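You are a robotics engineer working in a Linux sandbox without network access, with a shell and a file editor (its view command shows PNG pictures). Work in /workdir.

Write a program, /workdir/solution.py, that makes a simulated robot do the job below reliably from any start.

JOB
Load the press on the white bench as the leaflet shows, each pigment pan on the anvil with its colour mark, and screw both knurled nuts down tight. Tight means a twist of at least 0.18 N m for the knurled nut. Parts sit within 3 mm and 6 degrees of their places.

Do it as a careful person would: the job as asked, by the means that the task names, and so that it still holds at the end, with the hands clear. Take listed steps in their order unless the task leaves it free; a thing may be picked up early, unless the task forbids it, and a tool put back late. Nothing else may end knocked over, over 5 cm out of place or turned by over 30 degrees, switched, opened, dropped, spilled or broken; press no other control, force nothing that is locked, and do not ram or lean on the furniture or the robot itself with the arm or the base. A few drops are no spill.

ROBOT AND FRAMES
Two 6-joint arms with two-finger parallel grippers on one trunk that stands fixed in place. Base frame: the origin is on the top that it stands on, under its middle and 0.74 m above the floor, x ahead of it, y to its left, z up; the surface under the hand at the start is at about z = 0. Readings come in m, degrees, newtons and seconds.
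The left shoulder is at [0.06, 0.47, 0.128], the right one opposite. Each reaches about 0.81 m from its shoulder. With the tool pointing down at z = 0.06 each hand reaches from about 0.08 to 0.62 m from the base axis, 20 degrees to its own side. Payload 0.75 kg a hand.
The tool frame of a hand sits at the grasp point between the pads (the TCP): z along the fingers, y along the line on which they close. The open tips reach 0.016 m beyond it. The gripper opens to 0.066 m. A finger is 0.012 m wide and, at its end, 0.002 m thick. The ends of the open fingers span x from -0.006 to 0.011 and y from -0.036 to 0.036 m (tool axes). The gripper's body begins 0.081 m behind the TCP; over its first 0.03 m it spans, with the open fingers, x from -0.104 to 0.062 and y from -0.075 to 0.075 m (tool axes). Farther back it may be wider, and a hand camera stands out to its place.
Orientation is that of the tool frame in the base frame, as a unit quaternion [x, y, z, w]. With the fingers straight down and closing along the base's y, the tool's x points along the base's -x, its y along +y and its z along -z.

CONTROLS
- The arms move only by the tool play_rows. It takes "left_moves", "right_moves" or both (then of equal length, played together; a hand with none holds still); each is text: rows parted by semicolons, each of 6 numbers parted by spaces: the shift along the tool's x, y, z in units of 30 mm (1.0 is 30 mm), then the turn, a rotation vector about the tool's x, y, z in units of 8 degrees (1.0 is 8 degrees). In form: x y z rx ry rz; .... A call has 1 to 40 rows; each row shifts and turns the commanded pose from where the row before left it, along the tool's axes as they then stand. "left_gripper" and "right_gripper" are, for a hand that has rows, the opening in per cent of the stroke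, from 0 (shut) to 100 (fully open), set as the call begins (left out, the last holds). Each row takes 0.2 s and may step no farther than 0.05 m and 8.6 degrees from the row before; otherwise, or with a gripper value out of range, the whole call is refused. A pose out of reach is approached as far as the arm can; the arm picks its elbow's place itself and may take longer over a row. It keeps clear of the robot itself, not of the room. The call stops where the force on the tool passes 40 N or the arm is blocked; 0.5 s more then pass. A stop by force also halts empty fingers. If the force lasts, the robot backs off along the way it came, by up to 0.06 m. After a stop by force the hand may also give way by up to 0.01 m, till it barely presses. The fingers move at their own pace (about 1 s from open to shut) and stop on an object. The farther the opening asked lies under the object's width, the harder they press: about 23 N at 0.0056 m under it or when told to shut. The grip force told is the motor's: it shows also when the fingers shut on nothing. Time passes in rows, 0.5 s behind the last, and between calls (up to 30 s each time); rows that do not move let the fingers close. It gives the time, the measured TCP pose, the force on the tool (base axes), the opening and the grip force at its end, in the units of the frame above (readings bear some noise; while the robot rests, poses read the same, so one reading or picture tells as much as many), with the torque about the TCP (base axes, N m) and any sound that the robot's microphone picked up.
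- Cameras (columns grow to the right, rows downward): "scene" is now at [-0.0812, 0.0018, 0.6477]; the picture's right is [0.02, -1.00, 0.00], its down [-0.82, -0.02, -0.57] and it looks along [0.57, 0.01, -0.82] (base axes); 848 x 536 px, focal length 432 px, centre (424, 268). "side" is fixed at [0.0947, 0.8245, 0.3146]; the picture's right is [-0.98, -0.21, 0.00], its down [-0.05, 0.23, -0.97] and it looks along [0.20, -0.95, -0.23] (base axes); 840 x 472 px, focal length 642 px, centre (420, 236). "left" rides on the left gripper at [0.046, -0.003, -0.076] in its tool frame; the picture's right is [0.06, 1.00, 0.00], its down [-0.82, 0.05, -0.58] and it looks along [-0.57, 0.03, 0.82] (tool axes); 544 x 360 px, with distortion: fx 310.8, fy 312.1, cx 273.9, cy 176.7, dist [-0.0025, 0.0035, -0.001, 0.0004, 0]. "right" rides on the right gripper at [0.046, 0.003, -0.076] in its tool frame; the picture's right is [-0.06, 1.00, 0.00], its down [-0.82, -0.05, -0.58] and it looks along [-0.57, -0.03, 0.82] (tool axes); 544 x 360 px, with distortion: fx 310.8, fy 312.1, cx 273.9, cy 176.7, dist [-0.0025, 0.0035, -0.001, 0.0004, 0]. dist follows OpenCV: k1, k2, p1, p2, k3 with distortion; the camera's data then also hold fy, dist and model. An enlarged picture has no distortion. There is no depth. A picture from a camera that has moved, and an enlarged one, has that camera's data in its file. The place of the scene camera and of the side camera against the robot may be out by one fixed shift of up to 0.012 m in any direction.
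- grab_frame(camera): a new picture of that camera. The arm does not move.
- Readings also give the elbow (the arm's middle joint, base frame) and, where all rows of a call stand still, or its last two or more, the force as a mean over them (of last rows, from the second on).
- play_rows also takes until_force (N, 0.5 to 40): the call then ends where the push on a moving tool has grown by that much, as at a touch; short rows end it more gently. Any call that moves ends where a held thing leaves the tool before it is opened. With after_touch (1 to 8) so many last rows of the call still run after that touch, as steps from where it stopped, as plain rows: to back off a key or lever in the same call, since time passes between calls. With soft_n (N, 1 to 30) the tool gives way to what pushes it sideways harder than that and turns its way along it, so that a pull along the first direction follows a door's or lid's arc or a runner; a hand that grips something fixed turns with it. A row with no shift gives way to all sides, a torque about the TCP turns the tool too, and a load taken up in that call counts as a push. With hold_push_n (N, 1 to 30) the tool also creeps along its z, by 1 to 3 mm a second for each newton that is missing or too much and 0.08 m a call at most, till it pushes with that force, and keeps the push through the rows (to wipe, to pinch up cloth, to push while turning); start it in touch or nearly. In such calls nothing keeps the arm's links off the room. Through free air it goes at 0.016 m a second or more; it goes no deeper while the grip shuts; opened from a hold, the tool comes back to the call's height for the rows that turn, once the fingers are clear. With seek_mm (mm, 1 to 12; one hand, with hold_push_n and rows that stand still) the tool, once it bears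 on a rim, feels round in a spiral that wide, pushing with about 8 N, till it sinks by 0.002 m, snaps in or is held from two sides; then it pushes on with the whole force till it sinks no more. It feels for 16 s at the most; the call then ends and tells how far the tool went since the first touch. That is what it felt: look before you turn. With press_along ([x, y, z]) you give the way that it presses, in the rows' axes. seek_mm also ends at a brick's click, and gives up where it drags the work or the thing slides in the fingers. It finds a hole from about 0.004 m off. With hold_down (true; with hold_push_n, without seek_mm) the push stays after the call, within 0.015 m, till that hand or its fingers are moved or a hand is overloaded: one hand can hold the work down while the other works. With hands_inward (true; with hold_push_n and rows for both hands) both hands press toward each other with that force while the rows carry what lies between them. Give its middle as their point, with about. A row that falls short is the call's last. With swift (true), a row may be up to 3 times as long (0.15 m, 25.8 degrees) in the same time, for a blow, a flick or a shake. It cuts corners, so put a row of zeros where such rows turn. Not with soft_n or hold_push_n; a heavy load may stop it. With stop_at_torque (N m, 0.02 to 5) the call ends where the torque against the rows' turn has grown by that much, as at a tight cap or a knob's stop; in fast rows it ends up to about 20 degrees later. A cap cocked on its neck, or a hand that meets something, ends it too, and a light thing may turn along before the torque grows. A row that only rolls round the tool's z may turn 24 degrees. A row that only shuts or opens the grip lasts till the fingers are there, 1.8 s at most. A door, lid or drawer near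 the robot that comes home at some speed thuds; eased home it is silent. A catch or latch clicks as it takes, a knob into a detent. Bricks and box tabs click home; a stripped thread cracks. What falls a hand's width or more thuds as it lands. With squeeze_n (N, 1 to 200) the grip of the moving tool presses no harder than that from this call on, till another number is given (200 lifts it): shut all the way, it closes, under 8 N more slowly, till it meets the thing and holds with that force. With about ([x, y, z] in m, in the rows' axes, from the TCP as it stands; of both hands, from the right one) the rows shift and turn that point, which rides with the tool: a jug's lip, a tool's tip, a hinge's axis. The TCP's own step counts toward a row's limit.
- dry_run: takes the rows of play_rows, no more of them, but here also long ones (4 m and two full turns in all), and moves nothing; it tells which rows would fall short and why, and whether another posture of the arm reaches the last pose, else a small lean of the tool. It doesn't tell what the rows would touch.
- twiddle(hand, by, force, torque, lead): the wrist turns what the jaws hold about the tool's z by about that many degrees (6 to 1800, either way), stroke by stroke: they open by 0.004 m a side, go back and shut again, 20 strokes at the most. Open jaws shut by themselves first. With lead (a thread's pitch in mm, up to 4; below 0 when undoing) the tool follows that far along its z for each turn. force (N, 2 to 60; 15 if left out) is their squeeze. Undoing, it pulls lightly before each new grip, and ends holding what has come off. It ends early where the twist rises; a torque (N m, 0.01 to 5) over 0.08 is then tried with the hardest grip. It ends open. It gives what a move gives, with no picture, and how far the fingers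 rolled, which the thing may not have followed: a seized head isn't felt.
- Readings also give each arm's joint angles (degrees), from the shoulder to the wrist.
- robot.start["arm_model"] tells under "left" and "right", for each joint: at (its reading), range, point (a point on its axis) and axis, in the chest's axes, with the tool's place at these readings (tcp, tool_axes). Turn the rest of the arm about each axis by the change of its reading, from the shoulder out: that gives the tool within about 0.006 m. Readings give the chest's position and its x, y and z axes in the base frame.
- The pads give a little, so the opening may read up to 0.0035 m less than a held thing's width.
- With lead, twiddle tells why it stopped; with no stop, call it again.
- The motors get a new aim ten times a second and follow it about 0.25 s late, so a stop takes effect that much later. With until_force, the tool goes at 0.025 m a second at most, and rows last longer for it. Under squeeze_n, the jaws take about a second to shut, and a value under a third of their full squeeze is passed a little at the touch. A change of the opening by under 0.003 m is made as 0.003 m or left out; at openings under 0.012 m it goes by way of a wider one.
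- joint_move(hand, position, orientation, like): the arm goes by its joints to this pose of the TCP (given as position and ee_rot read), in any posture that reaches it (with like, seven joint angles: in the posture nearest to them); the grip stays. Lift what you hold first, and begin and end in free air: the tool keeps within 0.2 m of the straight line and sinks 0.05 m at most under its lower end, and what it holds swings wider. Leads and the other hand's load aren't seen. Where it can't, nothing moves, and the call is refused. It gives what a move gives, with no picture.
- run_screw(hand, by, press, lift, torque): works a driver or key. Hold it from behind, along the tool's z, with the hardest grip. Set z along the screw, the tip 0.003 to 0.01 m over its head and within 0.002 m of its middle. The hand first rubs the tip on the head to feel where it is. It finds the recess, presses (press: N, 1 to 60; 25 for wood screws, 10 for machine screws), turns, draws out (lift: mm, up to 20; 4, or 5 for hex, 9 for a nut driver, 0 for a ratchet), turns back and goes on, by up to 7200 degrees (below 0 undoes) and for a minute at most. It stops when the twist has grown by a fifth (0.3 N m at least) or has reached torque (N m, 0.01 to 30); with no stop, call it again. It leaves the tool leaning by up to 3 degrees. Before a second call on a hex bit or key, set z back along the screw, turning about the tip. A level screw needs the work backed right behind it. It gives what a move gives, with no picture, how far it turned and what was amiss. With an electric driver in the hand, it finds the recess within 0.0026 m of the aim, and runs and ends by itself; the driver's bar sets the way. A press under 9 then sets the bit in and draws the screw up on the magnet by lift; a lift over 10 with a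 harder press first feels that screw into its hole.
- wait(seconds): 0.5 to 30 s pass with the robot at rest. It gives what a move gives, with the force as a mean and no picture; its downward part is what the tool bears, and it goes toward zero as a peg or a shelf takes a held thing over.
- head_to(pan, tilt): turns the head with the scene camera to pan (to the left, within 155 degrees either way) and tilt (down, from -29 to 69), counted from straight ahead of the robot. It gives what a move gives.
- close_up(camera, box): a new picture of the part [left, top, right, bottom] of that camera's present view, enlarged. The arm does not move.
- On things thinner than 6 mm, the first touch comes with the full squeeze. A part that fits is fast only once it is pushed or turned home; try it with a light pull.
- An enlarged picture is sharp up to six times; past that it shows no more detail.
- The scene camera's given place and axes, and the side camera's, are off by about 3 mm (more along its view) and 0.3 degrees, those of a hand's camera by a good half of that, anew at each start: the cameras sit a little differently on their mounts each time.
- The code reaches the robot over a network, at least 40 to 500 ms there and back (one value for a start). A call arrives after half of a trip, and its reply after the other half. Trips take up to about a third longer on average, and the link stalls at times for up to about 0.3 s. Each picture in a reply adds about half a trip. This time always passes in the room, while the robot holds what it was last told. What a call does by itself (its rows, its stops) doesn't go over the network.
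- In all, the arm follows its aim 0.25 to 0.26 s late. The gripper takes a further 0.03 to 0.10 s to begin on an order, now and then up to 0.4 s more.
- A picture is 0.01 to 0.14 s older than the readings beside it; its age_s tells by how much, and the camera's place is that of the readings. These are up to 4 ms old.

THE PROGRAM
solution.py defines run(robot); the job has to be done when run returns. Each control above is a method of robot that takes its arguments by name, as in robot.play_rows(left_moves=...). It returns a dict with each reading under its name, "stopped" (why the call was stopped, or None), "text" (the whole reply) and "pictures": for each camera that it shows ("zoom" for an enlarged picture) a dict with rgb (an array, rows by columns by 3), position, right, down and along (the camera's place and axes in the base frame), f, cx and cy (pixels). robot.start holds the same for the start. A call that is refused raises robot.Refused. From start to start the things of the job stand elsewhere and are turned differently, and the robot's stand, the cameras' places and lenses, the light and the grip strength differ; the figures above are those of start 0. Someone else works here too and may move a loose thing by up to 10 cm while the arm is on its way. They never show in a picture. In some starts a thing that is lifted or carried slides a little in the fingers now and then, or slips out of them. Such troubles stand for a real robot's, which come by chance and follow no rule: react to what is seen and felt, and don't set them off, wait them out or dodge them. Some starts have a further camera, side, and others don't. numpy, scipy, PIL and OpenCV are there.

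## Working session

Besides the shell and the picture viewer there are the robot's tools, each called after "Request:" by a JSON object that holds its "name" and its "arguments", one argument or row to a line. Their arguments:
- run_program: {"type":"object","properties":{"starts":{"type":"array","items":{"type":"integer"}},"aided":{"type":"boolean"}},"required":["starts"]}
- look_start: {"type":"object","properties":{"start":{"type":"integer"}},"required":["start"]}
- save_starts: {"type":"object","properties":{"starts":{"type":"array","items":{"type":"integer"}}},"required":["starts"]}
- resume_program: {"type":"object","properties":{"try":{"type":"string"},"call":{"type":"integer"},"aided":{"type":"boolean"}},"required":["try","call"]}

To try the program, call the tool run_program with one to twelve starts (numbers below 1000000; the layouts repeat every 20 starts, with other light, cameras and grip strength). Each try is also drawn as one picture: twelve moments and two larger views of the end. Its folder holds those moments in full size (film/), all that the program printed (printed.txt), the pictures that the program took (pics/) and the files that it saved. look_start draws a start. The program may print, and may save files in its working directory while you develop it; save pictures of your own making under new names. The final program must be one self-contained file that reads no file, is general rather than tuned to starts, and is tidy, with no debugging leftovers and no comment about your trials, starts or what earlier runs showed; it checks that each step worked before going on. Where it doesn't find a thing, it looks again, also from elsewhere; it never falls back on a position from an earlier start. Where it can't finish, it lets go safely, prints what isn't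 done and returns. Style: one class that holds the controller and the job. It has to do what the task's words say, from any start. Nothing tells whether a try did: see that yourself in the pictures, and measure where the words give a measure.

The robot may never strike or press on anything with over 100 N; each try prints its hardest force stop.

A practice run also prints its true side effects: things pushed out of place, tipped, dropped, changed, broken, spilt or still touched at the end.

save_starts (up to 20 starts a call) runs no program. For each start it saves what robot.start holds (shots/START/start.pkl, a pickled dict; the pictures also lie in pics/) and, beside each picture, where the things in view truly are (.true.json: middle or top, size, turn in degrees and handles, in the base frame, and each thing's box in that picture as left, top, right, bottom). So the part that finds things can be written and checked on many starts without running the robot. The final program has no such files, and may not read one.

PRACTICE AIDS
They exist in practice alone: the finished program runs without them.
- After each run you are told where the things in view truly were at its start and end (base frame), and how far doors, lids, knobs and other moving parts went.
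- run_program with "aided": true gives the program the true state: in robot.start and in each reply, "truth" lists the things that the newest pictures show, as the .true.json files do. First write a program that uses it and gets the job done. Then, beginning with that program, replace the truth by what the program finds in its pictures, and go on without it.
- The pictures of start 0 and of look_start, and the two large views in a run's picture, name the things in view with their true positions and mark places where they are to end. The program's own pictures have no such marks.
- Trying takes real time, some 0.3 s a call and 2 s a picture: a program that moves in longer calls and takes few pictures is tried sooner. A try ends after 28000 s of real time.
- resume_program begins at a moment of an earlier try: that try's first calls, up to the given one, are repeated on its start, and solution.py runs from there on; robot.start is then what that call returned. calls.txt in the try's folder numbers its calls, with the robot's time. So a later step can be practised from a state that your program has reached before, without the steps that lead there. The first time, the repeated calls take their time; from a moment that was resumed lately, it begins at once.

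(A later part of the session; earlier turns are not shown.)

```bash
cd /workdir/dev; sed -n 760,1070p p5_class.py
```

```text
        self.let_go(arm)
        if lying:
            self.loosen(thing, spread(3, 1, 3, 3))
        else:
            self.attach(thing, None, standing(*thing.pose[:2, 3], level, yaw_of(thing.pose)), spread(3, 0.4, 0.2, 2))
            thing.body = SHAPES[thing.kind]
        thing.grounded, thing.stray = not lying, lying
        self.rise(arm, 45)
        self.look(arm, thing)

    def put_back(self, arm):
        """Sets the held part down where it was meant to rest, where it was taken, or else where there is room."""
        places = [place for place in (arm.held.rest, arm.held.origin) if place is not None] or self.resting_places(arm.held)
        if not places:
            raise Setback(f"there is no room for the {arm.held.part.name}")
        self.put_down(arm, places[0])

    def sight(self, arm, place):
        """Measures the press on the way to a slot, from where the held thing leaves it in view."""
        thing = arm.held
        if not thing.body.round:
            near = np.sign(apply(inv(self.press.pose @ place), arm.links.shoulder)[1])
            aside = near * (thing.part.width / 2 + 14)
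            far = self.hold_at(arm, self.press.pose @ place @ standing(0, -aside, POST_TOP + 7))
            other = -aside if norm(self.comfortable(arm, far) - far) < 6 else 1.4 * aside
            stops = [(0, 55 * near, POST_TOP + 24), (0, other, POST_TOP + 7), (0, aside, POST_TOP + 7)]
        elif thing.kind == "nut":
            stops = [(*inv(place)[:2, 3], POST_TOP + 30), (17, 0, POST_TOP + 10)]
        else:
            stops = [(0, 0, POST_TOP + 26), (0, 0, thing.part.entry + 32)]
        for stop in stops:
            goal = self.hold_at(arm, self.press.pose @ place @ standing(*stop))
            if stop is stops[0]:
                self.travel(arm, vantage(goal))
                self.measure_held(arm)
            else:
                self.settle(arm, self.comfortable(arm, goal), 3, 2.5)
            self.look(arm, self.press)
        if thing.kind == "nut":
            post = apply(self.press.pose @ place, corners(22, 60, POST_TOP))
            self.sees(arm.camera, self.hand_view(arm, post), self.press)

    def insert(self, arm, place):
        """Lowers the held thing into its slot; each new try aims a little differently."""
        thing = arm.held
        along, across = OFFSETS[self.insertions % len(OFFSETS)]
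        self.insertions, thing.tries = self.insertions + 1, thing.tries + 1
        place = place @ standing(along, across, 0, 0 if thing.body.round else -0.009 * across)

        def goal(height):
            return self.hold_at(arm, self.press.pose @ raised(place, height))

        entry, yaw = thing.part.entry, 2.0 if thing.body.round else 0.25
        self.settle(arm, goal(entry + 4), 1.0, 1.2, 2 * yaw)
        if not self.measure_held(arm):
            raise Setback(f"the {thing.part.name} cannot be made out in the fingers")
        if thing.body.round:
            self.look(arm, self.press)
        self.settle(arm, goal(entry + 2.5), thing.part.slack, 1.2, yaw)
        if not thing.body.round:
            before, left = thing.pose, self.lower(arm, goal(entry - 4.5), 2.5)
            if left > 2.5 or not self.measure_held(arm) or tilt_of(inv(before) @ thing.pose) > 1.5:
                raise Setback(f"the {thing.part.name} has not found both posts")
            self.slide_down(arm, place)
        elif self.lower(arm, goal(thing.part.release), 2.5) > 3.2:
            raise Setback(f"the {thing.part.name} does not go down")

    def slide_down(self, arm, place):
        """Takes a long part down the posts; if it rests on the threads' ends or a plunger, it is lifted and shifted."""
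        seat, bias, height = arm.held.part.seat, arm.bias, None
        free = max(seat, THREAD_END - 11)
        for shift in SHIFTS:
            foot = self.hold_at(arm, self.press.pose @ place @ standing(*shift))
            if height is not None:
                arm.bias = bias
                self.move(arm, [raised(foot, height + (9 if height > THREAD_END - 2.5 else 2))] * 2)
            height = free + self.lower(arm, raised(foot, free), 3, 9)
            if height < free + 2.2:
                self.lower(arm, raised(foot, seat), 3.5, 12, 0)
                return
        raise Setback(f"the {arm.held.part.name} does not go down")

    def is_seated(self, arm, thing, slot):
        """Looks at a part that has left the fingers over its slot."""
        seat = standing(slot, 0, thing.part.seat, yaw_of(inv(self.press.pose) @ self.where(thing)))
        self.loosen(self.press, spread(0.5, 0.01, 0.01, 0.3))
        for shift, tilt in ((1.5, 3), (4, 6)):
            self.attach(thing, self.press, seat, spread(shift, shift, tilt, 1))
            self.rise(arm, 25)
            self.look(arm, self.press)
            if self.sees(arm.camera, self.close_view(arm, thing), thing):
                offset = thing.pose[:3, 3] - seat[:3, 3]
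                high = not thing.body.round and offset[2] + POSTS[1] * abs(thing.pose[2, 0]) > 2.6
                return (norm(offset[:2]) < thing.part.leeway and abs(offset[2]) < 4.5 and not high
                        and tilt_of(thing.pose) < (12 if thing.kind == "tile" else 5))
        raise Lost(thing)

    def absorb(self, thing, slot):
        """A seated part counts as a piece of the press from now on."""
        self.forget(thing)
        if thing.kind == "nut":
            self.nut_heights[slot] = thing.part.seat
        elif thing.kind != "tile":
            self.shapes["press"] = self.press.body = joined(self.press.body, thing.body, slot, thing.part.seat)

    # ------------------------------------------------------------ screwing

    def stroke_plan(self, nut):
        """The hand, its grip and the headings for a stroke on a nut that is long and comfortable."""
        best, centre = Record(cost=np.inf), self.where(nut)[:3, 3]
        for lean, half, arm in product((0, 8, 16, 24), (140, 110, 80, 60, 45, 30), self.arms):
            yaws = bearing(arm.links, centre) + np.radians(np.linspace(half, -half, int(half / 3.6) + 2))
            cost, grip = (lean / 12) ** 2 + 130 / half, holding(5.5, lean)
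            if cost < best.cost:
                cost += max(self.awkwardness(arm, standing(*centre, yaw) @ grip, nut)
                            for yaw in np.linspace(yaws[0], yaws[-1], 7))
            if cost < best.cost:
                best = Record(cost=cost, arm=arm, grip=grip, yaws=yaws)
        if best.cost == np.inf:
            raise Setback("no hand can turn the nut")
        return best

    def on_nut(self, nut, plan, yaw):
        return standing(*self.where(nut)[:2, 3], self.press.pose[2, 3] + NUT_SEAT, yaw) @ plan.grip

    def sweep(self, arm, poses, **options):
        """Takes the hand through poses, leading each joint on its own way; tells whether it got through."""
        aims = [self.aim(arm, pose) for pose in poses]
        ways = np.clip(np.diff([joint_angles(arm.links, aim) for aim in aims], axis=0) / 0.12 - (0, 1, 0, 0), -1, 1)
        commands = [led(arm.links, aim, way) for aim, way in zip(aims, np.vstack([ways[0], ways]))]
        return self.play(arm, commands + commands[-1:], **options)

    def stroke(self, nut, plan, drag, firm):
        """Turns the nut once, freely or in small firm steps, and swings back; tells whether the nut resisted."""
        arm, first, span = plan.arm, plan.yaws[0], plan.yaws[0] - plan.yaws[-1]
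        room = 2 * np.pi * (self.nut_heights[nut.slot] - NUT_FREE) / PITCH
        yaws = first - np.radians(np.arange(0, 61, 3)) if firm else plan.yaws[plan.yaws > first - room]
        poses = [shifted(self.on_nut(nut, plan, yaw), (0, 0, -1.5) - drag * (first - yaw) / span) for yaw in yaws]
        self.settle(arm, self.on_nut(nut, plan, first), 1.3, 1.5, tries=5)
        self.set_grip(arm, 0)
        if abs(arm.opening - nut.part.width) > 5:
            self.set_grip(arm, nut.part.width + SPARE_OPENING)
            raise Setback("the fingers miss the nut")
        if firm:
            for step in zip(poses, poses[1:]):
                if not self.sweep(arm, step) or arm.twist > TIGHT:
                    break
            resisted = arm.twist > TIGHT
        else:
            resisted = not self.sweep(arm, poses, stop_at_torque=0.2) or arm.twist > 0.2
        went = swivel(arm.links, poses[0]) - swivel(arm.links, arm.pose)
        self.nut_heights[nut.slot] -= PITCH * went / (2 * np.pi)
        way_back = [self.on_nut(nut, plan, yaw) for yaw in np.linspace(first - went, first, int(abs(went) / 0.125) + 2)]
        self.move(arm, [arm.pose] * 4 + [raised(pose, 10) for pose in [arm.pose] + way_back], nut.part.width + SPARE_OPENING)
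        return resisted

    def find_nut(self, arm, nut):
        """Measures the nut, with which the hand may have drawn the press a little aside."""
        nut.pose[2, 3] = self.nut_height(nut.slot)
        view = self.close_view(arm, nut)
        for shift in (1.2, 4):
            self.loosen(self.press, spread(shift, 0.02, 0.01, 0.5 * shift))
            if self.sees(arm.camera, view, nut):
                return self.where(nut)[:3, 3]
        raise Lost(self.press)

    def nut_height(self, slot):
        return max(NUT_SEAT, self.nut_heights[slot])

    def tighten(self, slot):
        """Screws a nut down till it resists a firm stroke; tells whether it is then seen on the bar."""
        nut = self.new_thing("nut", standing(slot, 0, self.nut_height(slot)), self.press, spread(0.3, 0.7, 0.5, 1))
        nut.slot = slot
        plan = self.stroke_plan(nut)
        arm, drag, resisted = plan.arm, np.zeros(3), False
        self.park_others(arm)
        self.travel(arm, vantage(raised(self.on_nut(nut, plan, plan.yaws.mean()), 45)), nut.part.width + SPARE_OPENING)
        self.look(arm, self.press)
        self.travel(arm, raised(self.on_nut(nut, plan, plan.yaws[0]), 10))
        home = place = self.find_nut(arm, nut)
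        for _ in range(int(20 * np.pi / np.ptp(plan.yaws)) + 8):
            firm = resisted or self.nut_heights[slot] < NUT_FREE + 0.1
            resisted = self.stroke(nut, plan, drag, firm)
            before, place = place, self.find_nut(arm, nut)
            if firm and resisted:
                return self.is_down(arm, nut)
            if not resisted:
                drag = np.clip(drag + 0.6 * (place - before) + 0.15 * (place - home), -6, 6) * (1, 1, 0)
        raise Setback("the nut turns without getting tight")

    def is_down(self, arm, nut):
        """Whether a nut that resists has reached the bar, by the count of its turns and by its look."""
        counted = self.nut_heights[nut.slot] < NUT_FREE + 0.3
        self.travel(arm, vantage(raised(arm.pose, 30)))
        self.look(arm, self.press)
        self.loosen(nut, spread(0.1, 3, 0.1, 1))
        if not self.sees(arm.camera, self.close_view(arm, nut), nut):
            return counted
        down = nut.pose[2, 3] < NUT_SEAT + (5.5 if counted else 2.5)
        if down:
            self.nut_heights[nut.slot] = NUT_SEAT
        return down

    # ------------------------------------------------------------ the leaflet

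    def choose(self, kind):
        loose = [thing for thing in self.things if thing.kind == kind]
        if kind != "pan":
            return min(loose, key=lambda thing: norm(self.where(thing)[:2, 3] - self.press.pose[:2, 3]))
        marks = [self.marks[slot] for each, slot in self.steps if each == kind]
        return min(permutations(loose), key=lambda pans: sum(wrapped(pan.hue - mark) ** 2
                                                             for pan, mark in zip(pans, marks)))[0]

    def place(self, arm, slot):
        """Brings the held part to its slot; tells whether it is then seen in its seat."""
        thing = arm.held
        cost, pose = self.stance(arm, thing, self.slot_pose(slot, thing.part.release), inv(thing.pose))
        if cost == np.inf or thing.tries >= 4:
            self.put_back(arm)
            return False
        place = standing(slot, 0, 0, yaw_of(inv(self.press.pose) @ pose))
        try:
            self.sight(arm, place)
            self.insert(arm, place)
            self.let_go(arm)
        except Lost as loss:
            if loss.thing is not thing or norm((inv(self.press.pose) @ thing.pose)[:2, 3] - (slot, 0)) > 10:
                raise
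        if not self.is_seated(arm, thing, slot):
            return False
        self.absorb(thing, slot)
        return True

    def advance(self, kind, slot):
        """Takes a part to its place, or as far as one hand can; tells whether the step is done."""
        if self.lacking("press") or self.lacking(kind):
            self.survey(kind)
        if kind == "tighten":
            return self.tighten(slot)
        arm = next((arm for arm in self.arms if arm.held), None)
        if arm is None:
            thing = self.choose(kind)
            if thing.stray:
                self.inspect(thing)
            plan = self.plan(thing, slot)
            arm = plan.arm
            self.park_others(arm)
            thing.rest = plan.rest
            self.pick(arm, thing, plan.grip, plan.turn)
        if arm.held.rest is not None:
            self.put_back(arm)
            return False
        return self.place(arm, slot)

    def retreat(self, setback):
        """Lifts the hands clear, and allows for what they may have shifted."""
        for arm in self.arms:
            if not arm.parked:
                self.rise(arm, 30)
        if isinstance(setback, Lost):
            self.forget(setback.thing)
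            if setback.thing.kind != "press":
                self.lost[setback.thing.kind] = self.where(setback.thing)
                self.refuted += [setback.thing.sighted] * setback.thing.stray
        elif self.press:
            self.loosen(self.press, spread(2, 0.02, 0.02, 1))

    def install(self, kind, slot):
        self.insertions, reason = 0, "it did not come right"
        for _ in range(12):
            try:
                if self.advance(kind, slot):
                    return
            except Setback as setback:
                reason = str(setback)
                self.retreat(setback)
        raise Setback(reason)

    def prepare(self):
        for arm in self.arms:
            self.park(arm)
            self.find_fingers(arm)

    def withdraw(self):
        """Puts back what is still held and takes the hands away."""
        for arm in self.arms:
            for _ in range(3):
                try:
                    if arm.held:
                        self.put_back(arm)
                    self.park(arm)
                except Setback as setback:
                    self.retreat(setback)

    def work(self):
        try:
            self.prepare()
            while self.steps:
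                self.install(*self.steps[0])
                self.steps.pop(0)
            print("The press is loaded and both nuts are tight.")
        except Setback as setback:
            left = [PARTS[kind].name if kind in PARTS else "tightening" for kind, _ in self.steps]
            print(f"Not finished ({setback}). Still to do:", ", ".join(left))
        self.withdraw()
```

```bash
cd /workdir/dev; cat p1_geom.py p2_shapes.py
```

```text
"""Loads the three-pan press. Lengths are in millimetres and poses are 4x4 matrices."""
from functools import cache
from itertools import permutations, product
from math import cos, sin
from types import SimpleNamespace as Record

import cv2
import numpy as np
from scipy.spatial.transform import Rotation

inv = np.linalg.inv
norm = np.linalg.norm


# ---------------------------------------------------------------- poses

def rigid(rotation=None, position=(0, 0, 0)):
    pose = np.eye(4)
    if rotation is not None:
        pose[:3, :3] = rotation
    pose[:3, 3] = position
    return pose


def turned(rotvec):
    return cv2.Rodrigues(np.array(rotvec, float))[0]


def rotvec_of(matrix):
    return Rotation.from_matrix(matrix[:3, :3]).as_rotvec()


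def standing(x=0.0, y=0.0, z=0.0, yaw=0.0):
    """Pose of something upright; yaw in radians."""
    return rigid(turned([0, 0, yaw]), (x, y, z))


def slanting(position, yaw, tilt):
    """Pose of something that leans towards a heading; angles in radians."""
    return standing(*position, yaw) @ rigid(turned([0, tilt, 0]))


def nudge(step):
    """Pose of a shift and a rotation vector."""
    return rigid(turned(step[3:]), step[:3])


def step_of(pose):
    return np.r_[pose[:3, 3], rotvec_of(pose)]


def moved(pose, twist):
    """The pose shifted and turned about its own origin, both in the axes in which it is given."""
    return rigid(turned(twist[3:]) @ pose[:3, :3], pose[:3, 3] + twist[:3])


def twist_between(start, end):
    return np.r_[end[:3, 3] - start[:3, 3], rotvec_of(end[:3, :3] @ start[:3, :3].T)]


def shifted(pose, shift):
    return rigid(pose[:3, :3], pose[:3, 3] + shift)


def raised(pose, height):
    return shifted(pose, (0, 0, height))


def apply(pose, points):
    return np.asarray(points, float) @ pose[:3, :3].T + pose[:3, 3]


def yaw_of(pose):
    return np.arctan2(pose[1, 0], pose[0, 0])


def tilt_of(pose):
    return np.degrees(np.arccos(np.clip(pose[2, 2], -1, 1)))


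def wrapped(angle, period=2 * np.pi):
    return (angle + period / 2) % period - period / 2


def spread(shift, depth, tilt, yaw):
    """Covariance of a pose from its standard deviations; the angles are given in degrees."""
    return np.diag(np.r_[shift, shift, depth, np.radians([tilt, tilt, yaw])] ** 2)


# ---------------------------------------------------------------- shapes
# A shape has edges to be matched in pictures and solids that hide things or can be hit.
# An edge sample is a row: point, tangent, outward direction, kind of contrast, weight as a part of
# the outline, weight on the near side (where an upper edge only parts two faces of one colour), and
# the number of the loose piece that it belongs to, if any.

ANY, BRIGHT, DARK, TINT = range(4)
ANVILS, POSTS = (-48.0, 0.0, 48.0), (-86.0, 86.0)
BASE_TOP, ANVIL_TOP, SHOULDER_TOP, THREAD_END, POST_TOP, MARK_Y = 14.0, 22.0, 48.0, 70.0, 92.0, -28.0


def samples(points, tangents, outward, kind, weight):
    count = len(points)
    parts = [np.broadcast_to(np.array(a, float), (count, 3)) for a in (points, tangents, outward)]
    return np.hstack(parts + [np.tile(np.r_[kind, np.broadcast_to(weight, 2), 0], (count, 1))])


def ring(x, z, radius, count, kind=ANY, weight=1.0):
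    angle = (np.arange(count) + 0.5) * 2 * np.pi / count
    out = np.c_[np.cos(angle), np.sin(angle), 0 * angle]
    return samples([x, 0, z] + radius * out, np.cross([0, 0, 1], out), out, kind, weight)


def line(start, end, count, outward, kind=ANY, weight=1.0):
    start, end = np.array(start, float), np.array(end, float)
    along = (np.arange(count)[:, None] + 1) / (count + 1)
    return samples(start + along * (end - start), (end - start) / norm(end - start), outward, kind, weight)


def outline(x, y, z, half, counts, kind=ANY, weight=1.0):
    a, b = half
    return np.vstack([line((x - a, y + s * b, z), (x + a, y + s * b, z), counts[0], (0, s, 0), kind, weight)
                      for s in (-1, 1)]
                     + [line((x + s * a, y - b, z), (x + s * a, y + b, z), counts[1], (s, 0, 0), kind, weight)
                        for s in (-1, 1)])


def solid(x, low, high, size, holes=()):
    """An upright cylinder (size is a radius) or a box (size is two half widths), with bores."""
    return Record(x=x, low=low, high=high, size=size, holes=holes)


def shape(edges, walls, solids, height, radius, round_=True, rough=0.09):
    return Record(edges=np.vstack(edges), walls=walls, solids=solids, height=height, radius=radius, round=round_,
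                  rough=rough)


def press_shape():
    edges = [outline(0, 0, BASE_TOP - 0.3, (104.8, 35.8), (36, 12), DARK, (1, 0.3)),
             outline(0, 0, 2.3, (104.8, 35.8), (18, 6), DARK, 0.3)]
    walls, solids = [], [solid(0, 2.3, BASE_TOP - 0.3, (104.8, 35.8))]
    for x in ANVILS:
        edges += [ring(x, ANVIL_TOP - 0.3, 12.9, 32, BRIGHT),
                  outline(x, MARK_Y, BASE_TOP, (14.05, 5.1), (8, 4), TINT)]
        solids.append(solid(x, BASE_TOP, ANVIL_TOP - 0.3, 12.9))
    for x in POSTS:
        edges += [ring(x, SHOULDER_TOP - 0.1, 7.95, 16, ANY, 0.6), ring(x, POST_TOP, 2.9, 10, ANY, 0.6)]
        walls += [(x, BASE_TOP + 4, SHOULDER_TOP, 8.0, 7, ANY), (x, SHOULDER_TOP, POST_TOP - 1.5, 3.93, 16, ANY)]
        solids += [solid(x, BASE_TOP, SHOULDER_TOP - 0.1, 8.0), solid(x, SHOULDER_TOP, POST_TOP - 0.8, 3.93)]
    return shape(edges, walls, solids, POST_TOP, 111.0, False)


def plate_shape():
    edges = [outline(0, 0, 6, (100, 18), (50, 8), TINT, (1, 0.25)), outline(0, 0, 0, (100, 18), (50, 8), TINT, 0.75)]
    edges += [ring(x, 6, 6.8, 24) for x in ANVILS]
    edges += [ring(x, 18, r, 16) for x in POSTS for r in (9.5, 4.6)]
    solids = [solid(0, 0, 6, (100, 18), [(x, 6.8) for x in ANVILS] + [(x, 4.6) for x in POSTS])]
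    solids += [solid(x, 6, 18, 9.5, [(x, 4.6)]) for x in POSTS]
    return shape(edges, [(x, 6, 18, 9.5, 2, ANY) for x in POSTS], solids, 18.0, 102.0, False)


def bar_shape():
    edges = [outline(0, 0, 9.9, (99.9, 11.9), (50, 10), ANY, (1, 0.25)), outline(0, 0, 0.2, (100, 12), (50, 10), ANY, 0.75)]
    edges += [ring(x, 9.9, 4.75, 24) for x in POSTS]
    return shape(edges, [], [solid(0, 0.2, 9.9, (100, 12), [(x, 4.75) for x in POSTS])], 10.0, 101.0, False)


SHAPES = {
    "press": press_shape(),
    "pan": shape([ring(0, 4, 12.2, 64, TINT), ring(0, 4, 13.0, 40, BRIGHT, 0.5)], [],
                 [solid(0, 0.5, 4, 13.0)], 4.0, 13.0),
    "collar": shape([ring(0, 21.4, 19, 56), ring(0, 22, 15.45, 36, ANY, 0.5), ring(0, 20.2, 13.6, 48),
                     ring(0, 0.5, 19, 32, ANY, 0.3), ring(0, 1.8, 13.6, 24, ANY, 0.3)],
                    [(0, 1, 21, 19, 2, ANY)], [solid(0, 1.8, 20.2, 19, [(0, 13.6)])], 22.0, 19.0),
    "tile": shape([ring(0, 6.1, 12.5, 64, ANY, (1, 0)), ring(0, 0.9, 12.5, 64), ring(0, 7, 11.6, 48, ANY, 0.4)], [],
                  [solid(0, 0.9, 6.1, 12.5)], 7.0, 12.5),
    "plunger": shape([ring(0, 7.7, 12.6, 48), ring(0, 0.5, 12.6, 36, ANY, 0.7), ring(0, 33, 4.0, 20),
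                      ring(0, 30.2, 6.1, 20, ANY, 0.5)], [(0, 10, 30, 6.0, 10, ANY)],
                     [solid(0, 0.5, 7.7, 12.5), solid(0, 7.7, 30.4, 6.0)], 33.0, 12.5),
    "plate": plate_shape(),
    "bar": bar_shape(),
    "nut": shape([ring(0, 15, 13.55, 56, ANY, (1, 0.4)), ring(0, 15, 4.3, 32), ring(0, 5.5, 14.1, 48, ANY, 0.8)],
                 [(0, 6, 14, 14.1, 2, ANY)], [solid(0, 5.5, 14.2, 14.1, [(0, 4.3)]), solid(0, 0, 5.5, 7.6, [(0, 4.3)])],
                 15.0, 14.4, rough=0.25),
}
# A plunger on its side is told from its shadow by its colour.
FALLEN_SHAPES = dict(SHAPES, plunger=shape(
    [ring(0, 7.7, 12.6, 36, ANY, 0.7), ring(0, 0.5, 12.6, 36, ANY, 0.7), ring(0, 33, 4.0, 12, TINT),
     ring(0, 30.2, 6.1, 12, ANY, 0.5)],
    [(0, 10, 30, 6.0, 14, TINT), (0, 0, 8, 12.5, 6, TINT)], SHAPES["plunger"].solids, 33.0, 12.5))


def joined(body, other, x, z):
    """A shape with another one standing on it as a loose piece, less the rims of its close-fitting holes."""
    edges = other.edges * np.r_[np.ones(10), 0.6, 0.6, 0] + np.r_[x, 0, z, np.zeros(9), body.edges[:, 12].max() + 1]
    edges = edges[distance_to(edges[:, :3], [s for s in body.solids if s.high > z + 3]) > 1.2]
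    solids = [solid(x + s.x, z + s.low, z + s.high, s.size, [(x + at, r) for at, r in s.holes]) for s in other.solids]
    return shape([body.edges, edges], body.walls, body.solids + solids, body.height, body.radius, False)


def level_edges(body, eye):
    """The fixed edges of a shape, with the weights that they have from this side."""
    edges = body.edges.copy()
    near = ((eye - edges[:, :3]) * edges[:, 6:9]).sum(1) > 0
    edges[near, 10] = edges[near, 11]
    return edges[edges[:, 10] > 0]


def edges_seen_from(body, eye):
    """The fixed edges of a shape and the outlines of its round walls."""
    edges = [level_edges(body, eye)]
    for x, low, high, radius, count, kind in body.walls:
        towards = np.arctan2(eye[1], eye[0] - x)
        opening = np.arccos(min(1.0, radius / np.hypot(eye[0] - x, eye[1])))
        for angle in (towards - opening, towards + opening):
            out = np.array([np.cos(angle), np.sin(angle), 0])
            edges.append(line([x, 0, low] + radius * out, [x, 0, high] + radius * out, count, out, kind))
    return np.vstack(edges)


def hidden(points, eye, solids, slack):
    """Which points lie behind the solids, these being grown by slack."""
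    ray = eye - points
    ray[np.abs(ray) < 1e-9] = 1e-9

    def slab(axis, low, high):
        a, b = (low - points[:, axis]) / ray[:, axis], (high - points[:, axis]) / ray[:, axis]
        return np.minimum(a, b), np.maximum(a, b)

    def tube(x, radius):
        start = points[:, :2] - (x, 0)
        a, b = (ray[:, :2] ** 2).sum(1), (start * ray[:, :2]).sum(1)
        square = b * b - a * ((start ** 2).sum(1) - radius ** 2)
        root = np.sqrt(np.maximum(square, 0))
        return np.where(square > 0, (-b - root) / a, 9), np.where(square > 0, (root - b) / a, -9)

    result = np.zeros(len(points), bool)
    for part in solids:
        spans = [slab(2, part.low - slack, part.high + slack)]
        if np.isscalar(part.size):
            spans.append(tube(part.x, part.size + slack))
        else:
            a, b = np.add(part.size, slack)
            spans += [slab(0, part.x - a, part.x + a), slab(1, -b, b)]
        enter = np.maximum(np.max([s[0] for s in spans], 0), 0)
        leave = np.minimum(np.min([s[1] for s in spans], 0), 1)
        behind = leave > enter
        for x, radius in part.holes:
            a, b = tube(x, radius - slack)
            behind &= (a > enter) | (b < leave)
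        result |= behind
    return result


def distance_to(points, solids):
    """Distance from points to the nearest of the solids; bores count as filled."""
    best = np.full(points.shape[:-1], np.inf)
    for part in solids:
        x, y = points[..., 0] - part.x, points[..., 1]
        gaps = [np.maximum(part.low - points[..., 2], points[..., 2] - part.high)]
        if np.isscalar(part.size):
            gaps.append(np.hypot(x, y) - part.size)
        else:
            gaps += [np.abs(x) - part.size[0], np.abs(y) - part.size[1]]
        gaps = np.array(gaps)
        best = np.minimum(best, norm(np.maximum(gaps, 0), axis=0) + np.minimum(gaps.max(0), 0))
    return best


# The finger on the side of +y in the tool frame, y counted from its pad.
TIP_NEAR, TIP_FAR, TIP_Z = 8.4, -1.6, 16.3
TIP_MIDDLE = (TIP_NEAR + TIP_FAR) / 2
FINGER_EDGES = (((TIP_NEAR, 0.1, TIP_Z - 0.1), (TIP_FAR, 0.1, TIP_Z + 0.1), 10, (0, -1, 0)),
                ((TIP_FAR, 0.1, TIP_Z + 0.1), (-9.1, 0.1, -30.1), 24, (0, -1, 0)),
                ((TIP_NEAR, 1.5, TIP_Z - 0.1), (14.8, 15.2, -15.1), 24, (1, 1, 1)))
FINGER_HULLS = (((TIP_NEAR, 0, TIP_Z), (TIP_NEAR, 1.5, TIP_Z), (TIP_FAR, 0, TIP_Z), (19.5, 25, -38), (19.5, 0, -38),
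                 (-19, 3.6, -55), (-19, 45, -55), (19.5, 45, -55)),
                ((20, 0, -36), (20, 30, -36), (28, 0, -47), (28, 34, -47), (28, 0, -58), (28, 34, -58),
                 (0, 4, -58), (0, 34, -58)))


def on_finger(points, side, opening):
    return (np.array(points, float) + (0, opening / 2, 0)) * (1, side, 1)


def fingers_shape(opening):
    edges = [line(on_finger(a, side, opening), on_finger(b, side, opening), count, np.multiply(out, (1, side, 1)), DARK)
             for side in (-1, 1) for a, b, count, out in FINGER_EDGES]
    return shape(edges, [], [], TIP_Z, 40, False)
```

```bash
cd /workdir/dev; cat p3_vision.py p4_hand.py p9_run.py
```

```text
# ---------------------------------------------------------------- pictures

GAMMA = 2.2
PLAY = np.array([0.9, 0.9, 0.005, 0.12])


def make_view(picture):
    """A picture with its lens, its stated pose and the channels, linear in light, in which edges are sought."""
    rgb = np.asarray(picture["rgb"], np.float32)
    light = 255 * (rgb / 255) ** GAMMA
    r, g, b = cv2.split(light)
    tint = norm(rgb - rgb.mean(2, keepdims=True), axis=2) * 1.5
    channels = cv2.merge([(r + g + b) / 3, (r - b) / 2, (2 * g - r - b) / 3.5, tint])
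    level = 255 * (cv2.GaussianBlur(channels[..., 0], (0, 0), 1.5) / 255) ** (1 / GAMMA) + 2
    gain = cv2.merge([8 / np.sqrt(level) / (GAMMA * (level / 255) ** (GAMMA - 1))] * 3 + [8 / np.sqrt(level)])
    axes = np.array([picture["right"], picture["down"], picture["along"]], float).T
    return Record(rgb=rgb, channels=cv2.GaussianBlur(channels, (0, 0), 0.7), gain=gain, size=np.array(rgb.shape[1::-1]),
                  pose=rigid(Rotation.from_matrix(axes).as_matrix(), np.array(picture["position"]) * 1000),
                  focal=np.array([picture["f"], picture.get("fy", picture["f"])], float),
                  centre=np.array([picture["cx"], picture["cy"]]) - 0.5,
                  lens=np.array(picture.get("dist", np.zeros(5)), float), free=np.ones(rgb.shape[:2], np.uint8))


def project(view, points):
    """Pixels of points in the camera's frame."""
    flat = np.clip(points[..., :2] / np.maximum(points[..., 2:], 1.0), -4, 4)
    x, y = flat[..., :1], flat[..., 1:]
    k1, k2, p1, p2, k3 = view.lens
    r = np.minimum(x * x + y * y, 1.5)
    flat = flat * (1 + r * (k1 + r * (k2 + r * k3))) + np.concatenate(
        [2 * p1 * x * y + p2 * (r + 2 * x * x), p1 * (r + 2 * y * y) + 2 * p2 * x * y], -1)
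    return flat * view.focal + view.centre


def lookup(image, pixels):
    """Interpolated values of an image at a table of pixels."""
    pixels = np.asarray(pixels, np.float32)
    return cv2.remap(image, pixels[..., 0], pixels[..., 1], cv2.INTER_LINEAR, borderMode=cv2.BORDER_REPLICATE)


def in_sight(view, pixels):
    inside = (pixels > 2).all(-1) & (pixels < view.size - 3).all(-1)
    cells = np.clip(np.round(pixels), 0, view.size - 1).astype(int)
    return inside & (view.free[cells[..., 1], cells[..., 0]] > 0)


def mask_fingers(view, tool, opening):
    """Marks the pixels that the fingers cover; tool is their frame as the camera sees it."""
    for side in (-1, 1):
        for hull in FINGER_HULLS:
            pixels = project(view, apply(tool, on_finger(hull, side, opening)))
            cv2.fillConvexPoly(view.free, cv2.convexHull(np.round(pixels).astype(np.int32)), 0)
    rim = int(view.focal[0] * 0.006) + 2
    view.free = cv2.erode(view.free, cv2.getStructuringElement(cv2.MORPH_ELLIPSE, (2 * rim + 1, 2 * rim + 1)))


def shown(body, edges, pose, covers):
    """The edge samples that neither the shape itself nor its covers hide from the camera."""
    keep = ~hidden(edges[:, :3], inv(pose)[:3, 3], body.solids, -0.2)
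    for other, other_pose in covers:
        back = inv(other_pose)
        keep &= ~hidden(apply(back @ pose, edges[:, :3]), back[:3, 3], other.solids, 0.6)
    return edges[keep]


def traced(view, body, pose, covers=()):
    """The edge samples of a shape that should show, with their pixels and outward normals."""
    edges = shown(body, edges_seen_from(body, inv(pose)[:3, 3]), pose, covers)
    points = apply(pose, edges[:, :3])
    pixels = project(view, points)
    keep = (points[:, 2] > 15) & in_sight(view, pixels)
    edges, points, pixels = edges[keep], points[keep], pixels[keep]
    tangent = project(view, points + 0.05 * edges[:, 3:6] @ pose[:3, :3].T) - pixels
    outward = project(view, points + 0.05 * edges[:, 6:9] @ pose[:3, :3].T) - pixels
    normals = np.c_[-tangent[:, 1], tangent[:, 0]] / (norm(tangent, axis=1, keepdims=True) + 1e-9)
    normals *= np.where((normals * outward).sum(1, keepdims=True) < 0, -1, 1)
    return Record(points=edges[:, :3], pixels=pixels, normals=normals, kinds=edges[:, 9].astype(int),
                  weights=edges[:, 10], pieces=edges[:, 12], depth=float(np.median(points[:, 2])) if len(points) else 1.0)


def contrast(change, kind):
    """Strength of an edge of the given kind from the channels' change in the outward direction."""
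    if kind == ANY:
        return norm(change[..., :3], axis=-1)
    return np.maximum({BRIGHT: -change[..., 0], DARK: change[..., 0], TINT: -change[..., 3]}[kind], 0)


def edge_candidates(view, trace, reach):
    """Offsets and strengths of the four best edges along each sample's normal."""
    offsets = np.arange(-reach - 1, reach + 1.01, 0.5)
    across = trace.normals[:, ::-1] * (-1, 1)
    ray = trace.pixels[:, None] + offsets[:, None] * trace.normals[:, None]
    profile = sum(lookup(view.channels, ray + k * across[:, None]) for k in (-1.5, 0, 1.5)) / 3
    change, offsets = profile[:, 2:] - profile[:, :-2], offsets[1:-1]
    strength, weighted = np.zeros((2,) + change.shape[:2])
    gain = lookup(view.gain, ray[:, 1:-1])
    for kind in set(trace.kinds):
        rows = trace.kinds == kind
        strength[rows], weighted[rows] = contrast(change[rows], kind), contrast(change[rows] * gain[rows], kind)
    before, middle, after = strength[:, :-2], strength[:, 1:-1], strength[:, 2:]
    peak = (middle >= before) & (middle > after) & in_sight(view, ray[:, 2:-2])
    place = offsets[1:-1] + 0.25 * (before - after) / np.minimum(before - 2 * middle + after, -1e-6)
    middle = np.where(peak, weighted[:, 1:-1], 0)
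    best = np.argsort(-middle, axis=1)[:, :4]
    return np.take_along_axis(place, best, 1), np.take_along_axis(middle, best, 1)


def refine(view, body, start, prior, covariance, covers=(), blur=1.5):
    """Fits a shape to the edges, held loosely to the prior pose.

    Further unknowns let all edges lie a bit outward, and each loose piece shift, turn and swell by its play.
    """
    pieces = np.arange(body.edges[:, 12].max()) + 1
    pose, width, extras = start, None, np.zeros(1 + len(PLAY) * len(pieces))
    stiffness = np.diag(np.r_[np.zeros(7), np.tile(PLAY, len(pieces)) ** -2])
    stiffness[:6, :6] = inv(covariance)
    for _ in range(12):
        trace = traced(view, body, pose, covers)
        seen = trace.weights.sum()
        if seen < 10:
            return Record(pose=pose, information=np.zeros((6, 6)), score=0.0, seen=seen, surprise=0.0)
        scale = view.focal[0] / trace.depth
        finest = np.hypot(0.8, body.rough * scale)
        last = width is not None and width <= 1.02 * finest
        width = max(finest, blur * scale if width is None else width * 0.62)
        points = apply(pose, trace.points)
        pull = trace.normals * view.focal / points[:, 2:]
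        pull = np.c_[pull, -(pull * points[:, :2]).sum(1) / points[:, 2]] @ pose[:3, :3]
        pull = np.c_[pull, np.cross(trace.points, pull), np.full(len(pull), scale)]
        jacobian = np.hstack([pull] + [pull[:, (0, 1, 5, 6)] * (trace.pieces == k)[:, None] for k in pieces])
        trace.pixels += trace.normals * (jacobian[:, 6:] @ extras)[:, None]
        offsets, strengths = edge_candidates(view, trace, np.ceil(2.5 * width + 1))
        presence = strengths ** 2 / (strengths ** 2 + 2.7 ** 2)
        noise = np.hypot(0.2, 0.04 * scale) * np.sqrt(max(1.0, seen / 16)) * max(1.0, width / 2.5)
        stiffness[6, 6] = np.hypot(0.3 / scale, 0.04) ** -2
        step, away = np.zeros(len(stiffness)), np.r_[step_of(inv(prior) @ pose), extras]
        for _ in range(4):
            misses = offsets - (jacobian @ step)[:, None]
            votes = presence * np.sqrt(strengths / (strengths + 12)) * np.exp(-0.5 * (misses / width) ** 2)
            votes *= (trace.weights * np.sqrt(votes.max(1)) / (votes.sum(1) + 0.03))[:, None]
            normal = jacobian.T @ (jacobian * votes.sum(1)[:, None]) / noise ** 2
            step += np.linalg.solve(normal + stiffness,
                                    jacobian.T @ (votes * misses).sum(1) / noise ** 2 - stiffness @ (away + step))
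        pose, extras = pose @ nudge(step[:6]), extras + step[6:]
        if last:
            break
    information = normal[:6, :6] - normal[:6, 6:] @ np.linalg.solve((normal + stiffness)[6:, 6:], normal[6:, :6])
    support = presence * (strengths / (strengths + 12)) ** 0.15 * np.exp(-0.5 * (misses / width) ** 2)
    away = np.r_[step_of(inv(prior) @ pose), 0, extras[1:]]
    return Record(pose=pose, information=information, score=trace.weights @ support.max(1) / seen, seen=seen,
                  surprise=away @ stiffness @ away)


def voter(view, plane, cell, half, rim):
    """A function that gives the support of edge samples for each shift, in cells, along a plane."""
    steps = np.arange(-half - rim, half + rim + 1) * cell
    grid = np.stack(np.meshgrid(steps, steps, [0.0]), -1)[:, :, 0]
    blur = 0.5 * cell * view.focal[0] / max(norm(plane[:3, 3]), 60)
    smooth, gains = cv2.GaussianBlur(view.channels, (0, 0), blur), 1 / cv2.GaussianBlur(1 / view.gain, (0, 0), 2 * blur)

    @cache
    def slopes(level):
        points = apply(plane, grid + (0, 0, level))
        pixels = project(view, points)
        flat, visible = lookup(smooth, pixels), in_sight(view, pixels) & (points[..., 2] > 15)
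        gain = lookup(gains, pixels) * visible[..., None]
        return [cv2.Sobel(flat, -1, *axis, scale=0.125) * gain for axis in ((1, 0), (0, 1))]

    @cache
    def support(level, kind, sector):
        (gx, gy), a, b = slopes(level), cos(sector * np.pi / 12), sin(sector * np.pi / 12)
        strength = np.maximum(contrast(a * gx + b * gy, kind) - 0.7 * contrast(a * gy - b * gx, ANY), 0)
        return strength / (strength + 6)

    def vote(points, outward, kinds, weights):
        votes = np.zeros((2 * half + 1, 2 * half + 1), np.float32)
        cells = np.clip(np.round(points[:, :2] / cell).astype(int) + rim, 0, 2 * rim)
        sectors = np.round(np.arctan2(outward[:, 1], outward[:, 0]) * 12 / np.pi).astype(int)
        for (x, y), sector, (level, kind, weight) in zip(cells, sectors, np.c_[points[:, 2], kinds, weights].tolist()):
            layer = support(round(level), int(kind), sector % (12 if kind == ANY else 24))
            votes += weight * layer[y:y + len(votes), x:x + len(votes)]
        return cv2.GaussianBlur(votes, (0, 0), 0.7) - 0.6 * cv2.GaussianBlur(votes, (0, 0), 4)

    return vote


def peaks_of(votes, count):
    peaks = np.argwhere((votes >= cv2.dilate(votes, np.ones((7, 7)))) & (votes > 0))
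    return peaks[np.argsort(-votes[tuple(peaks.T)])[:count]]


def search(view, body, pose, radius, turns, count, covers=()):
    """The best supported poses of a shape that is slid and turned in its own plane, with their support."""
    cell = (1.0 if body.round else 1.6) * (1.0 if radius < 60 else 1.4)
    half = int(radius / cell) + 1
    vote = voter(view, pose, cell, half, int(body.radius / cell) + 2)
    edges = shown(body, level_edges(body, inv(pose)[:3, 3]), pose, covers)
    edges = edges[::max(1, len(edges) // 110)]
    best, best_turn = np.zeros((2, 2 * half + 1, 2 * half + 1), np.float32)
    for turn in turns:
        spin = standing(yaw=turn)
        votes = vote(apply(spin, edges[:, :3]), apply(spin, edges[:, 6:9]), edges[:, 9], edges[:, 10])
        best_turn[votes > best] = turn
        best = np.maximum(best, votes)
    return [(best[y, x], pose @ standing((x - half) * cell, (y - half) * cell, 0, best_turn[y, x]))
            for y, x in peaks_of(best, count)]


def rummage(view, body, poses, radius, count):
    """The best supported places of a shape that is slid across the picture from any of these poses on one ray."""
    cell, origin = 1.0 if body.round else 1.6, np.mean([pose[:3, 3] for pose in poses], 0)
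    half, found = int(radius / cell) + 1, []
    vote = voter(view, rigid(None, origin), cell, half, int(1.5 * np.hypot(body.radius, body.height) / cell))
    for pose in poses:
        trace = traced(view, body, pose)
        points = np.pad((trace.pixels - project(view, origin)) * origin[2] / view.focal, ((0, 0), (0, 1)))
        votes = vote(points, trace.normals, trace.kinds, trace.weights / np.sqrt(trace.weights.sum() + 1))
        found += [(votes[y, x], shifted(pose, np.r_[x - half, y - half, 0] * cell * pose[2, 3] / origin[2]))
                  for y, x in peaks_of(votes, count)]
    return sorted(found, key=lambda item: -item[0])


def fit(view, body, pose, covariance, covers=()):
    """Pose of a shape in the camera's frame, given a guess and its covariance."""
    sigma = np.sqrt(np.diag(covariance))
    starts = []
    if not body.solids:
        starts = [pose @ standing(*np.multiply(way, sigma[:3])) for way in product((-1, 1), repeat=3)]
    elif sigma[:2].max() > 0.8:
        turns = (0,) if body.round or sigma[5] < 0.01 else np.linspace(-2, 2, 7) * sigma[5]
        for rise in (0,) if sigma[2] < 2.0 else (-1.5, 0, 1.5):
            starts += search(view, body, pose @ standing(z=rise * sigma[2]), 3.5 * sigma[:2].max() + 2, turns, 2, covers)
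        starts = [start for _, start in sorted(starts, key=lambda item: -item[0])[:4]]
        if body.round and pose[2, 3] > 50 and pose[:3, 2] @ pose[:3, 3] > -0.6 * norm(pose[:3, 3]):
            starts += [start for _, start in rummage(view, body, [pose], 3.5 * sigma[:3].max() + 2, 2)]
    fits = [refine(view, body, start, pose, covariance, covers, 1.0 if body.round else 1.5) for start in [pose] + starts]
    best = max(fits, key=lambda f: f.score * f.seen ** 0.5 * np.exp(-f.surprise / 120))
    again = refine(view, body, best.pose, pose, covariance, covers, 0.5)
    return again if again.score > 0.97 * best.score else best


def changes(view, earlier, count):
    """The points on the bench where a picture differs most from an earlier one that was taken alike."""
    rgb, before = view.rgb / view.rgb.mean(), earlier.rgb / earlier.rgb.mean()
    beyond = np.maximum(rgb - cv2.dilate(before, None), cv2.erode(before, None) - rgb).max(2)
    pixels = peaks_of(cv2.GaussianBlur(np.clip(beyond - 0.04, 0, 0.25), (0, 0), 4) - 0.02, 4 * count)[:, ::-1]
    rays = np.c_[(pixels - view.centre) / view.focal, np.ones(len(pixels))] @ view.pose[:3, :3].T
    points = view.pose[:3, 3] + rays * (20 - view.pose[2, 3]) / rays[:, 2:]
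    return [point for point in points if 40 < point[0] < 540 and abs(point[1]) < 540][:count]


def attitudes(body, heading):
    """The ways in which a part may lie about its middle after a fall."""
    if body.round:
        slants = [(0, 0), *product(range(0, 360, 60), (25,))]
        slants += product(range(0, 360, 15), (90, 106) if body.height > body.radius else ())
    else:
        slants = product(np.degrees(heading) + np.arange(-40, 41, 2.5), (0, 12, -12, 24, -24))
    return [slanting((0, 0, 0), *np.radians(slant)) @ standing(z=-body.height / 2) for slant in slants]


def doubt(view, body, pose):
    """Covariance of what blur, glare and the coarse shape add to a fitted pose."""
    distance = norm(pose[:3, 3]) + 1
    blur = 0.3 * distance / view.focal[0] + 0.02
    share = blur / min(body.radius, 40)
    ray = np.r_[pose[:3, 3] @ pose[:3, :3], 0, 0, 0]
    return spread(0.6 * blur, 0.6 * blur, (200 if body.round else 50) * share, 30 * share) + np.outer(ray, ray) * (1.6 * share) ** 2


def colour_at(view, pose, points):
    """Median colour of some points of a shape as a share of the bench's white, and how much their brightness varies."""
    white = np.percentile(view.rgb[::3, ::3], 85, axis=(0, 1))
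    rgb = lookup(view.rgb, project(view, apply(pose, points))[None])[0]
    low, middle, high = np.percentile(rgb.sum(1), (10, 50, 90))
    return np.median(rgb, 0) / white, (high - low) / (middle + 30)


def hue_of(colour):
    r, g, b = colour
    return np.arctan2(np.sqrt(3) * (g - b), 2 * r - g - b)


def shades(colour, mottle):
    """The descriptions that suit a colour; its mottle may be unknown."""
    strong = colour.max() > 1.45 * colour.min() + 0.04
    plain, mottled = (True, True) if mottle is None else (mottle < 0.33, mottle >= 0.33)
    suits = {"tinted": strong and plain, "brass": strong and mottled and colour[2] < 0.5 * colour[1],
             "light": not strong and plain and colour.mean() > 0.3, "dark": not strong and colour.mean() < 0.36}
    return [name for name in suits if suits[name]]


# ---------------------------------------------------------------- the arm and the hand

FULL_OPENING = 66.0
EASY_BEND, LEAST_BEND, MOST_PITCH = 36.0, 25.0, 121.0
LIFT = np.array([0.3, 1, 1, -2])
UP, DOWN = np.sign(LIFT), -np.sign(LIFT)


def arm_links(model, chest):
    shoulder, elbow, wrist = np.array(model["point"])[[1, 3, 5]] * 1000
    return Record(shoulder=shoulder + chest, upper=norm(elbow - shoulder), fore=norm(wrist - elbow),
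                  hand=norm(np.array(model["tcp"]) * 1000 - wrist))


def wrist_from_shoulder(links, tool):
    return tool[:3, 3] - links.hand * tool[:3, 2] - links.shoulder


def posture(links, tool):
    """Bend of the elbow, pitch and roll of the wrist in degrees; the bend is 0 beyond reach."""
    ray = wrist_from_shoulder(links, tool)
    bend = np.arccos(np.clip((ray @ ray - links.upper ** 2 - links.fore ** 2) / (2 * links.upper * links.fore), -1, 1))
    dip = np.arctan2(links.upper * sin(bend), links.fore + links.upper * cos(bend))
    forearm = turned(np.array([-ray[1], ray[0], 0]) / norm(ray[:2]) * dip) @ ray / norm(ray)
    x, y, z = forearm @ tool[:3, :3]
    return np.degrees([bend, np.arctan2(np.hypot(x, y), z), np.arctan2(-y, -x)])


def within_reach(links, tool, bend):
    """The pose, drawn towards the shoulder as far as is needed to keep the elbow bent."""
    ray = wrist_from_shoulder(links, tool)
    longest = links.upper ** 2 + links.fore ** 2 + 2 * links.upper * links.fore * cos(np.radians(bend))
    excess = max(0.0, 1 - np.sqrt(max(longest - ray[2] ** 2, 1.0)) / norm(ray[:2]))
    return shifted(tool, -excess * ray * (1, 1, 0))


def joint_angles(links, tool):
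    """The angles of base, shoulder, elbow and wrist in degrees, counted leftward and upward."""
    ray, bend = wrist_from_shoulder(links, tool), np.radians(posture(links, tool)[0])
    shoulder = np.arctan2(ray[2], norm(ray[:2])) + np.arctan2(links.fore * sin(bend), links.upper + links.fore * cos(bend))
    pitch = np.arctan2(tool[2, 2], tool[:2, 2] @ ray[:2] / norm(ray[:2]))
    return np.degrees([np.arctan2(ray[1], ray[0]), shoulder, -bend, pitch - shoulder + bend])


def swing(links, tool, turns):
    """The pose after these four joints have turned by so many degrees."""
    base, shoulder = np.radians(joint_angles(links, tool)[:2])
    across = np.array([sin(base), -cos(base), 0])
    elbow = links.upper * np.array([cos(shoulder) * cos(base), cos(shoulder) * sin(base), sin(shoulder)])
    joints = ((0, np.array([0, 0, 1])), (0, across), (elbow, across), (wrist_from_shoulder(links, tool), across))
    for (point, axis), turn in reversed(list(zip(joints, np.radians(turns)))):
        centre = links.shoulder + point
        tool = rigid(turned(turn * axis), centre) @ shifted(tool, -centre)
    return tool


def led(links, tool, ways, lift=0.0):
    """The command for a pose, or for a lift above it, that leads the joints against friction on their ways."""
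    reach = norm(tool[:2, 3] - links.shoulder[:2])
    ahead, back = np.array([(0.2, 0.0055 * max(reach - 230, 0), 0.5, 0.0), (-0.15, -0.45, -0.2, -0.2)])
    lead = (ahead + back) / 2 + ways * (ahead - back) / 2
    return swing(links, tool, lead + np.degrees(lift / (reach + 260)) * LIFT)


def bearing(links, position):
    return np.arctan2(position[1] - links.shoulder[1], position[0] - links.shoulder[0])


def swivel(links, tool):
    """How far the hand is turned about the vertical from the arm's own direction."""
    return wrapped(np.arctan2(-tool[0, 1], tool[1, 1]) - bearing(links, tool[:3, 3]))


def swung(links, start, end, stride):
    """Poses from start to end that keep a held thing upright and do not wind the wrist up."""
    swivels = np.array([swivel(links, start), swivel(links, end)])
    headings = swivels + [bearing(links, start[:3, 3]), bearing(links, end[:3, 3])]
    first, last = (standing(yaw=-yaw) @ rigid(pose[:3, :3]) for yaw, pose in zip(headings, (start, end)))
    lean = rotvec_of(inv(first) @ last)
    count = int(max(norm(end[:3, 3] - start[:3, 3]) / stride,
                    (abs(headings[1] - headings[0]) + norm(lean)) / np.radians(7))) + 1
    poses = []
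    for share in np.arange(1, count + 1) / count:
        position = start[:3, 3] + share * (end[:3, 3] - start[:3, 3])
        yaw = bearing(links, position) + np.interp(share, (0, 1), swivels)
        poses.append(standing(*position, yaw) @ first @ rigid(turned(share * lean)))
    return poses


def straight(start, end, stride):
    twist = twist_between(start, end)
    count = int(max(norm(twist[:3]) / stride, norm(twist[3:]) / np.radians(7.5))) + 1
    return [moved(start, twist * k / count) for k in range(1, count + 1)]


def vantage(tool):
    """The pose drawn back, where the tool leans, so far that it points at what lay under it."""
    return shifted(tool, tool[:3, 2] * (1, 1, 0) * (tool[2, 3] - 55) / tool[2, 2])


def holding(height, lean):
    """Pose of the tool in the frame of a part whose axis meets the finger ends at that height."""
    turn = turned([0, -np.radians(lean), 0]) @ np.diag([-1.0, 1, -1])
    return rigid(turn, (0, 0, height)) @ rigid(None, (-TIP_MIDDLE - np.clip(lean / 12, -2, 2), 0, -TIP_Z))


def holding_aslant(body, lean):
    """Pose of the tool in the frame of a part that lies on its side."""
    return holding(0.58 * body.height, lean) @ standing(z=4)


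def tipped(grip):
    """How a part that is held at a steep lean is tipped as it is set down; let go, it rights itself."""
    axis = np.cross(grip[:3, 2], (0, 0, -1))
    excess = min(np.arctan2(norm(axis), -grip[2, 2]) - np.radians(36), np.radians(28))
    return rigid(turned(excess * axis / norm(axis))) if excess > 0 else np.eye(4)


@cache
def hand_points(opening):
    """Points on those sides of the fingers, rail, camera and bracket that can meet something."""
    points = []
    for z in np.arange(TIP_Z, -66, -4.0):
        half, thick = (np.interp(-z, (-TIP_Z, 20, 36, 47, 66), sizes)
                       for sizes in ((5, 12.5, 17, 25, 26), (1.5, 17.5, 25, 34, 38)))
        xs, ys = np.linspace(-half, half, int(half / 3) + 2), np.linspace(0, thick, int(thick / 6) + 2)
        rim = [(x, y) for x in xs for y in ys if abs(x) == half or y in (0, thick)]
        points += [on_finger((TIP_MIDDLE + x, y, z), side, opening) for x, y in rim for side in (-1, 1)]
    for low, high, half, z in ((-26, 30, 75, -68), (34, 62, 14, -64), (-108, -30, 24, -95)):
        points += [(x, y, z) for x in np.linspace(low, high, (high - low) // 7 + 1)
                   for y in np.linspace(-half, half, half // 4 + 1)]
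    return np.array(points)


def run(robot):
    PressLoader(robot).work()
```

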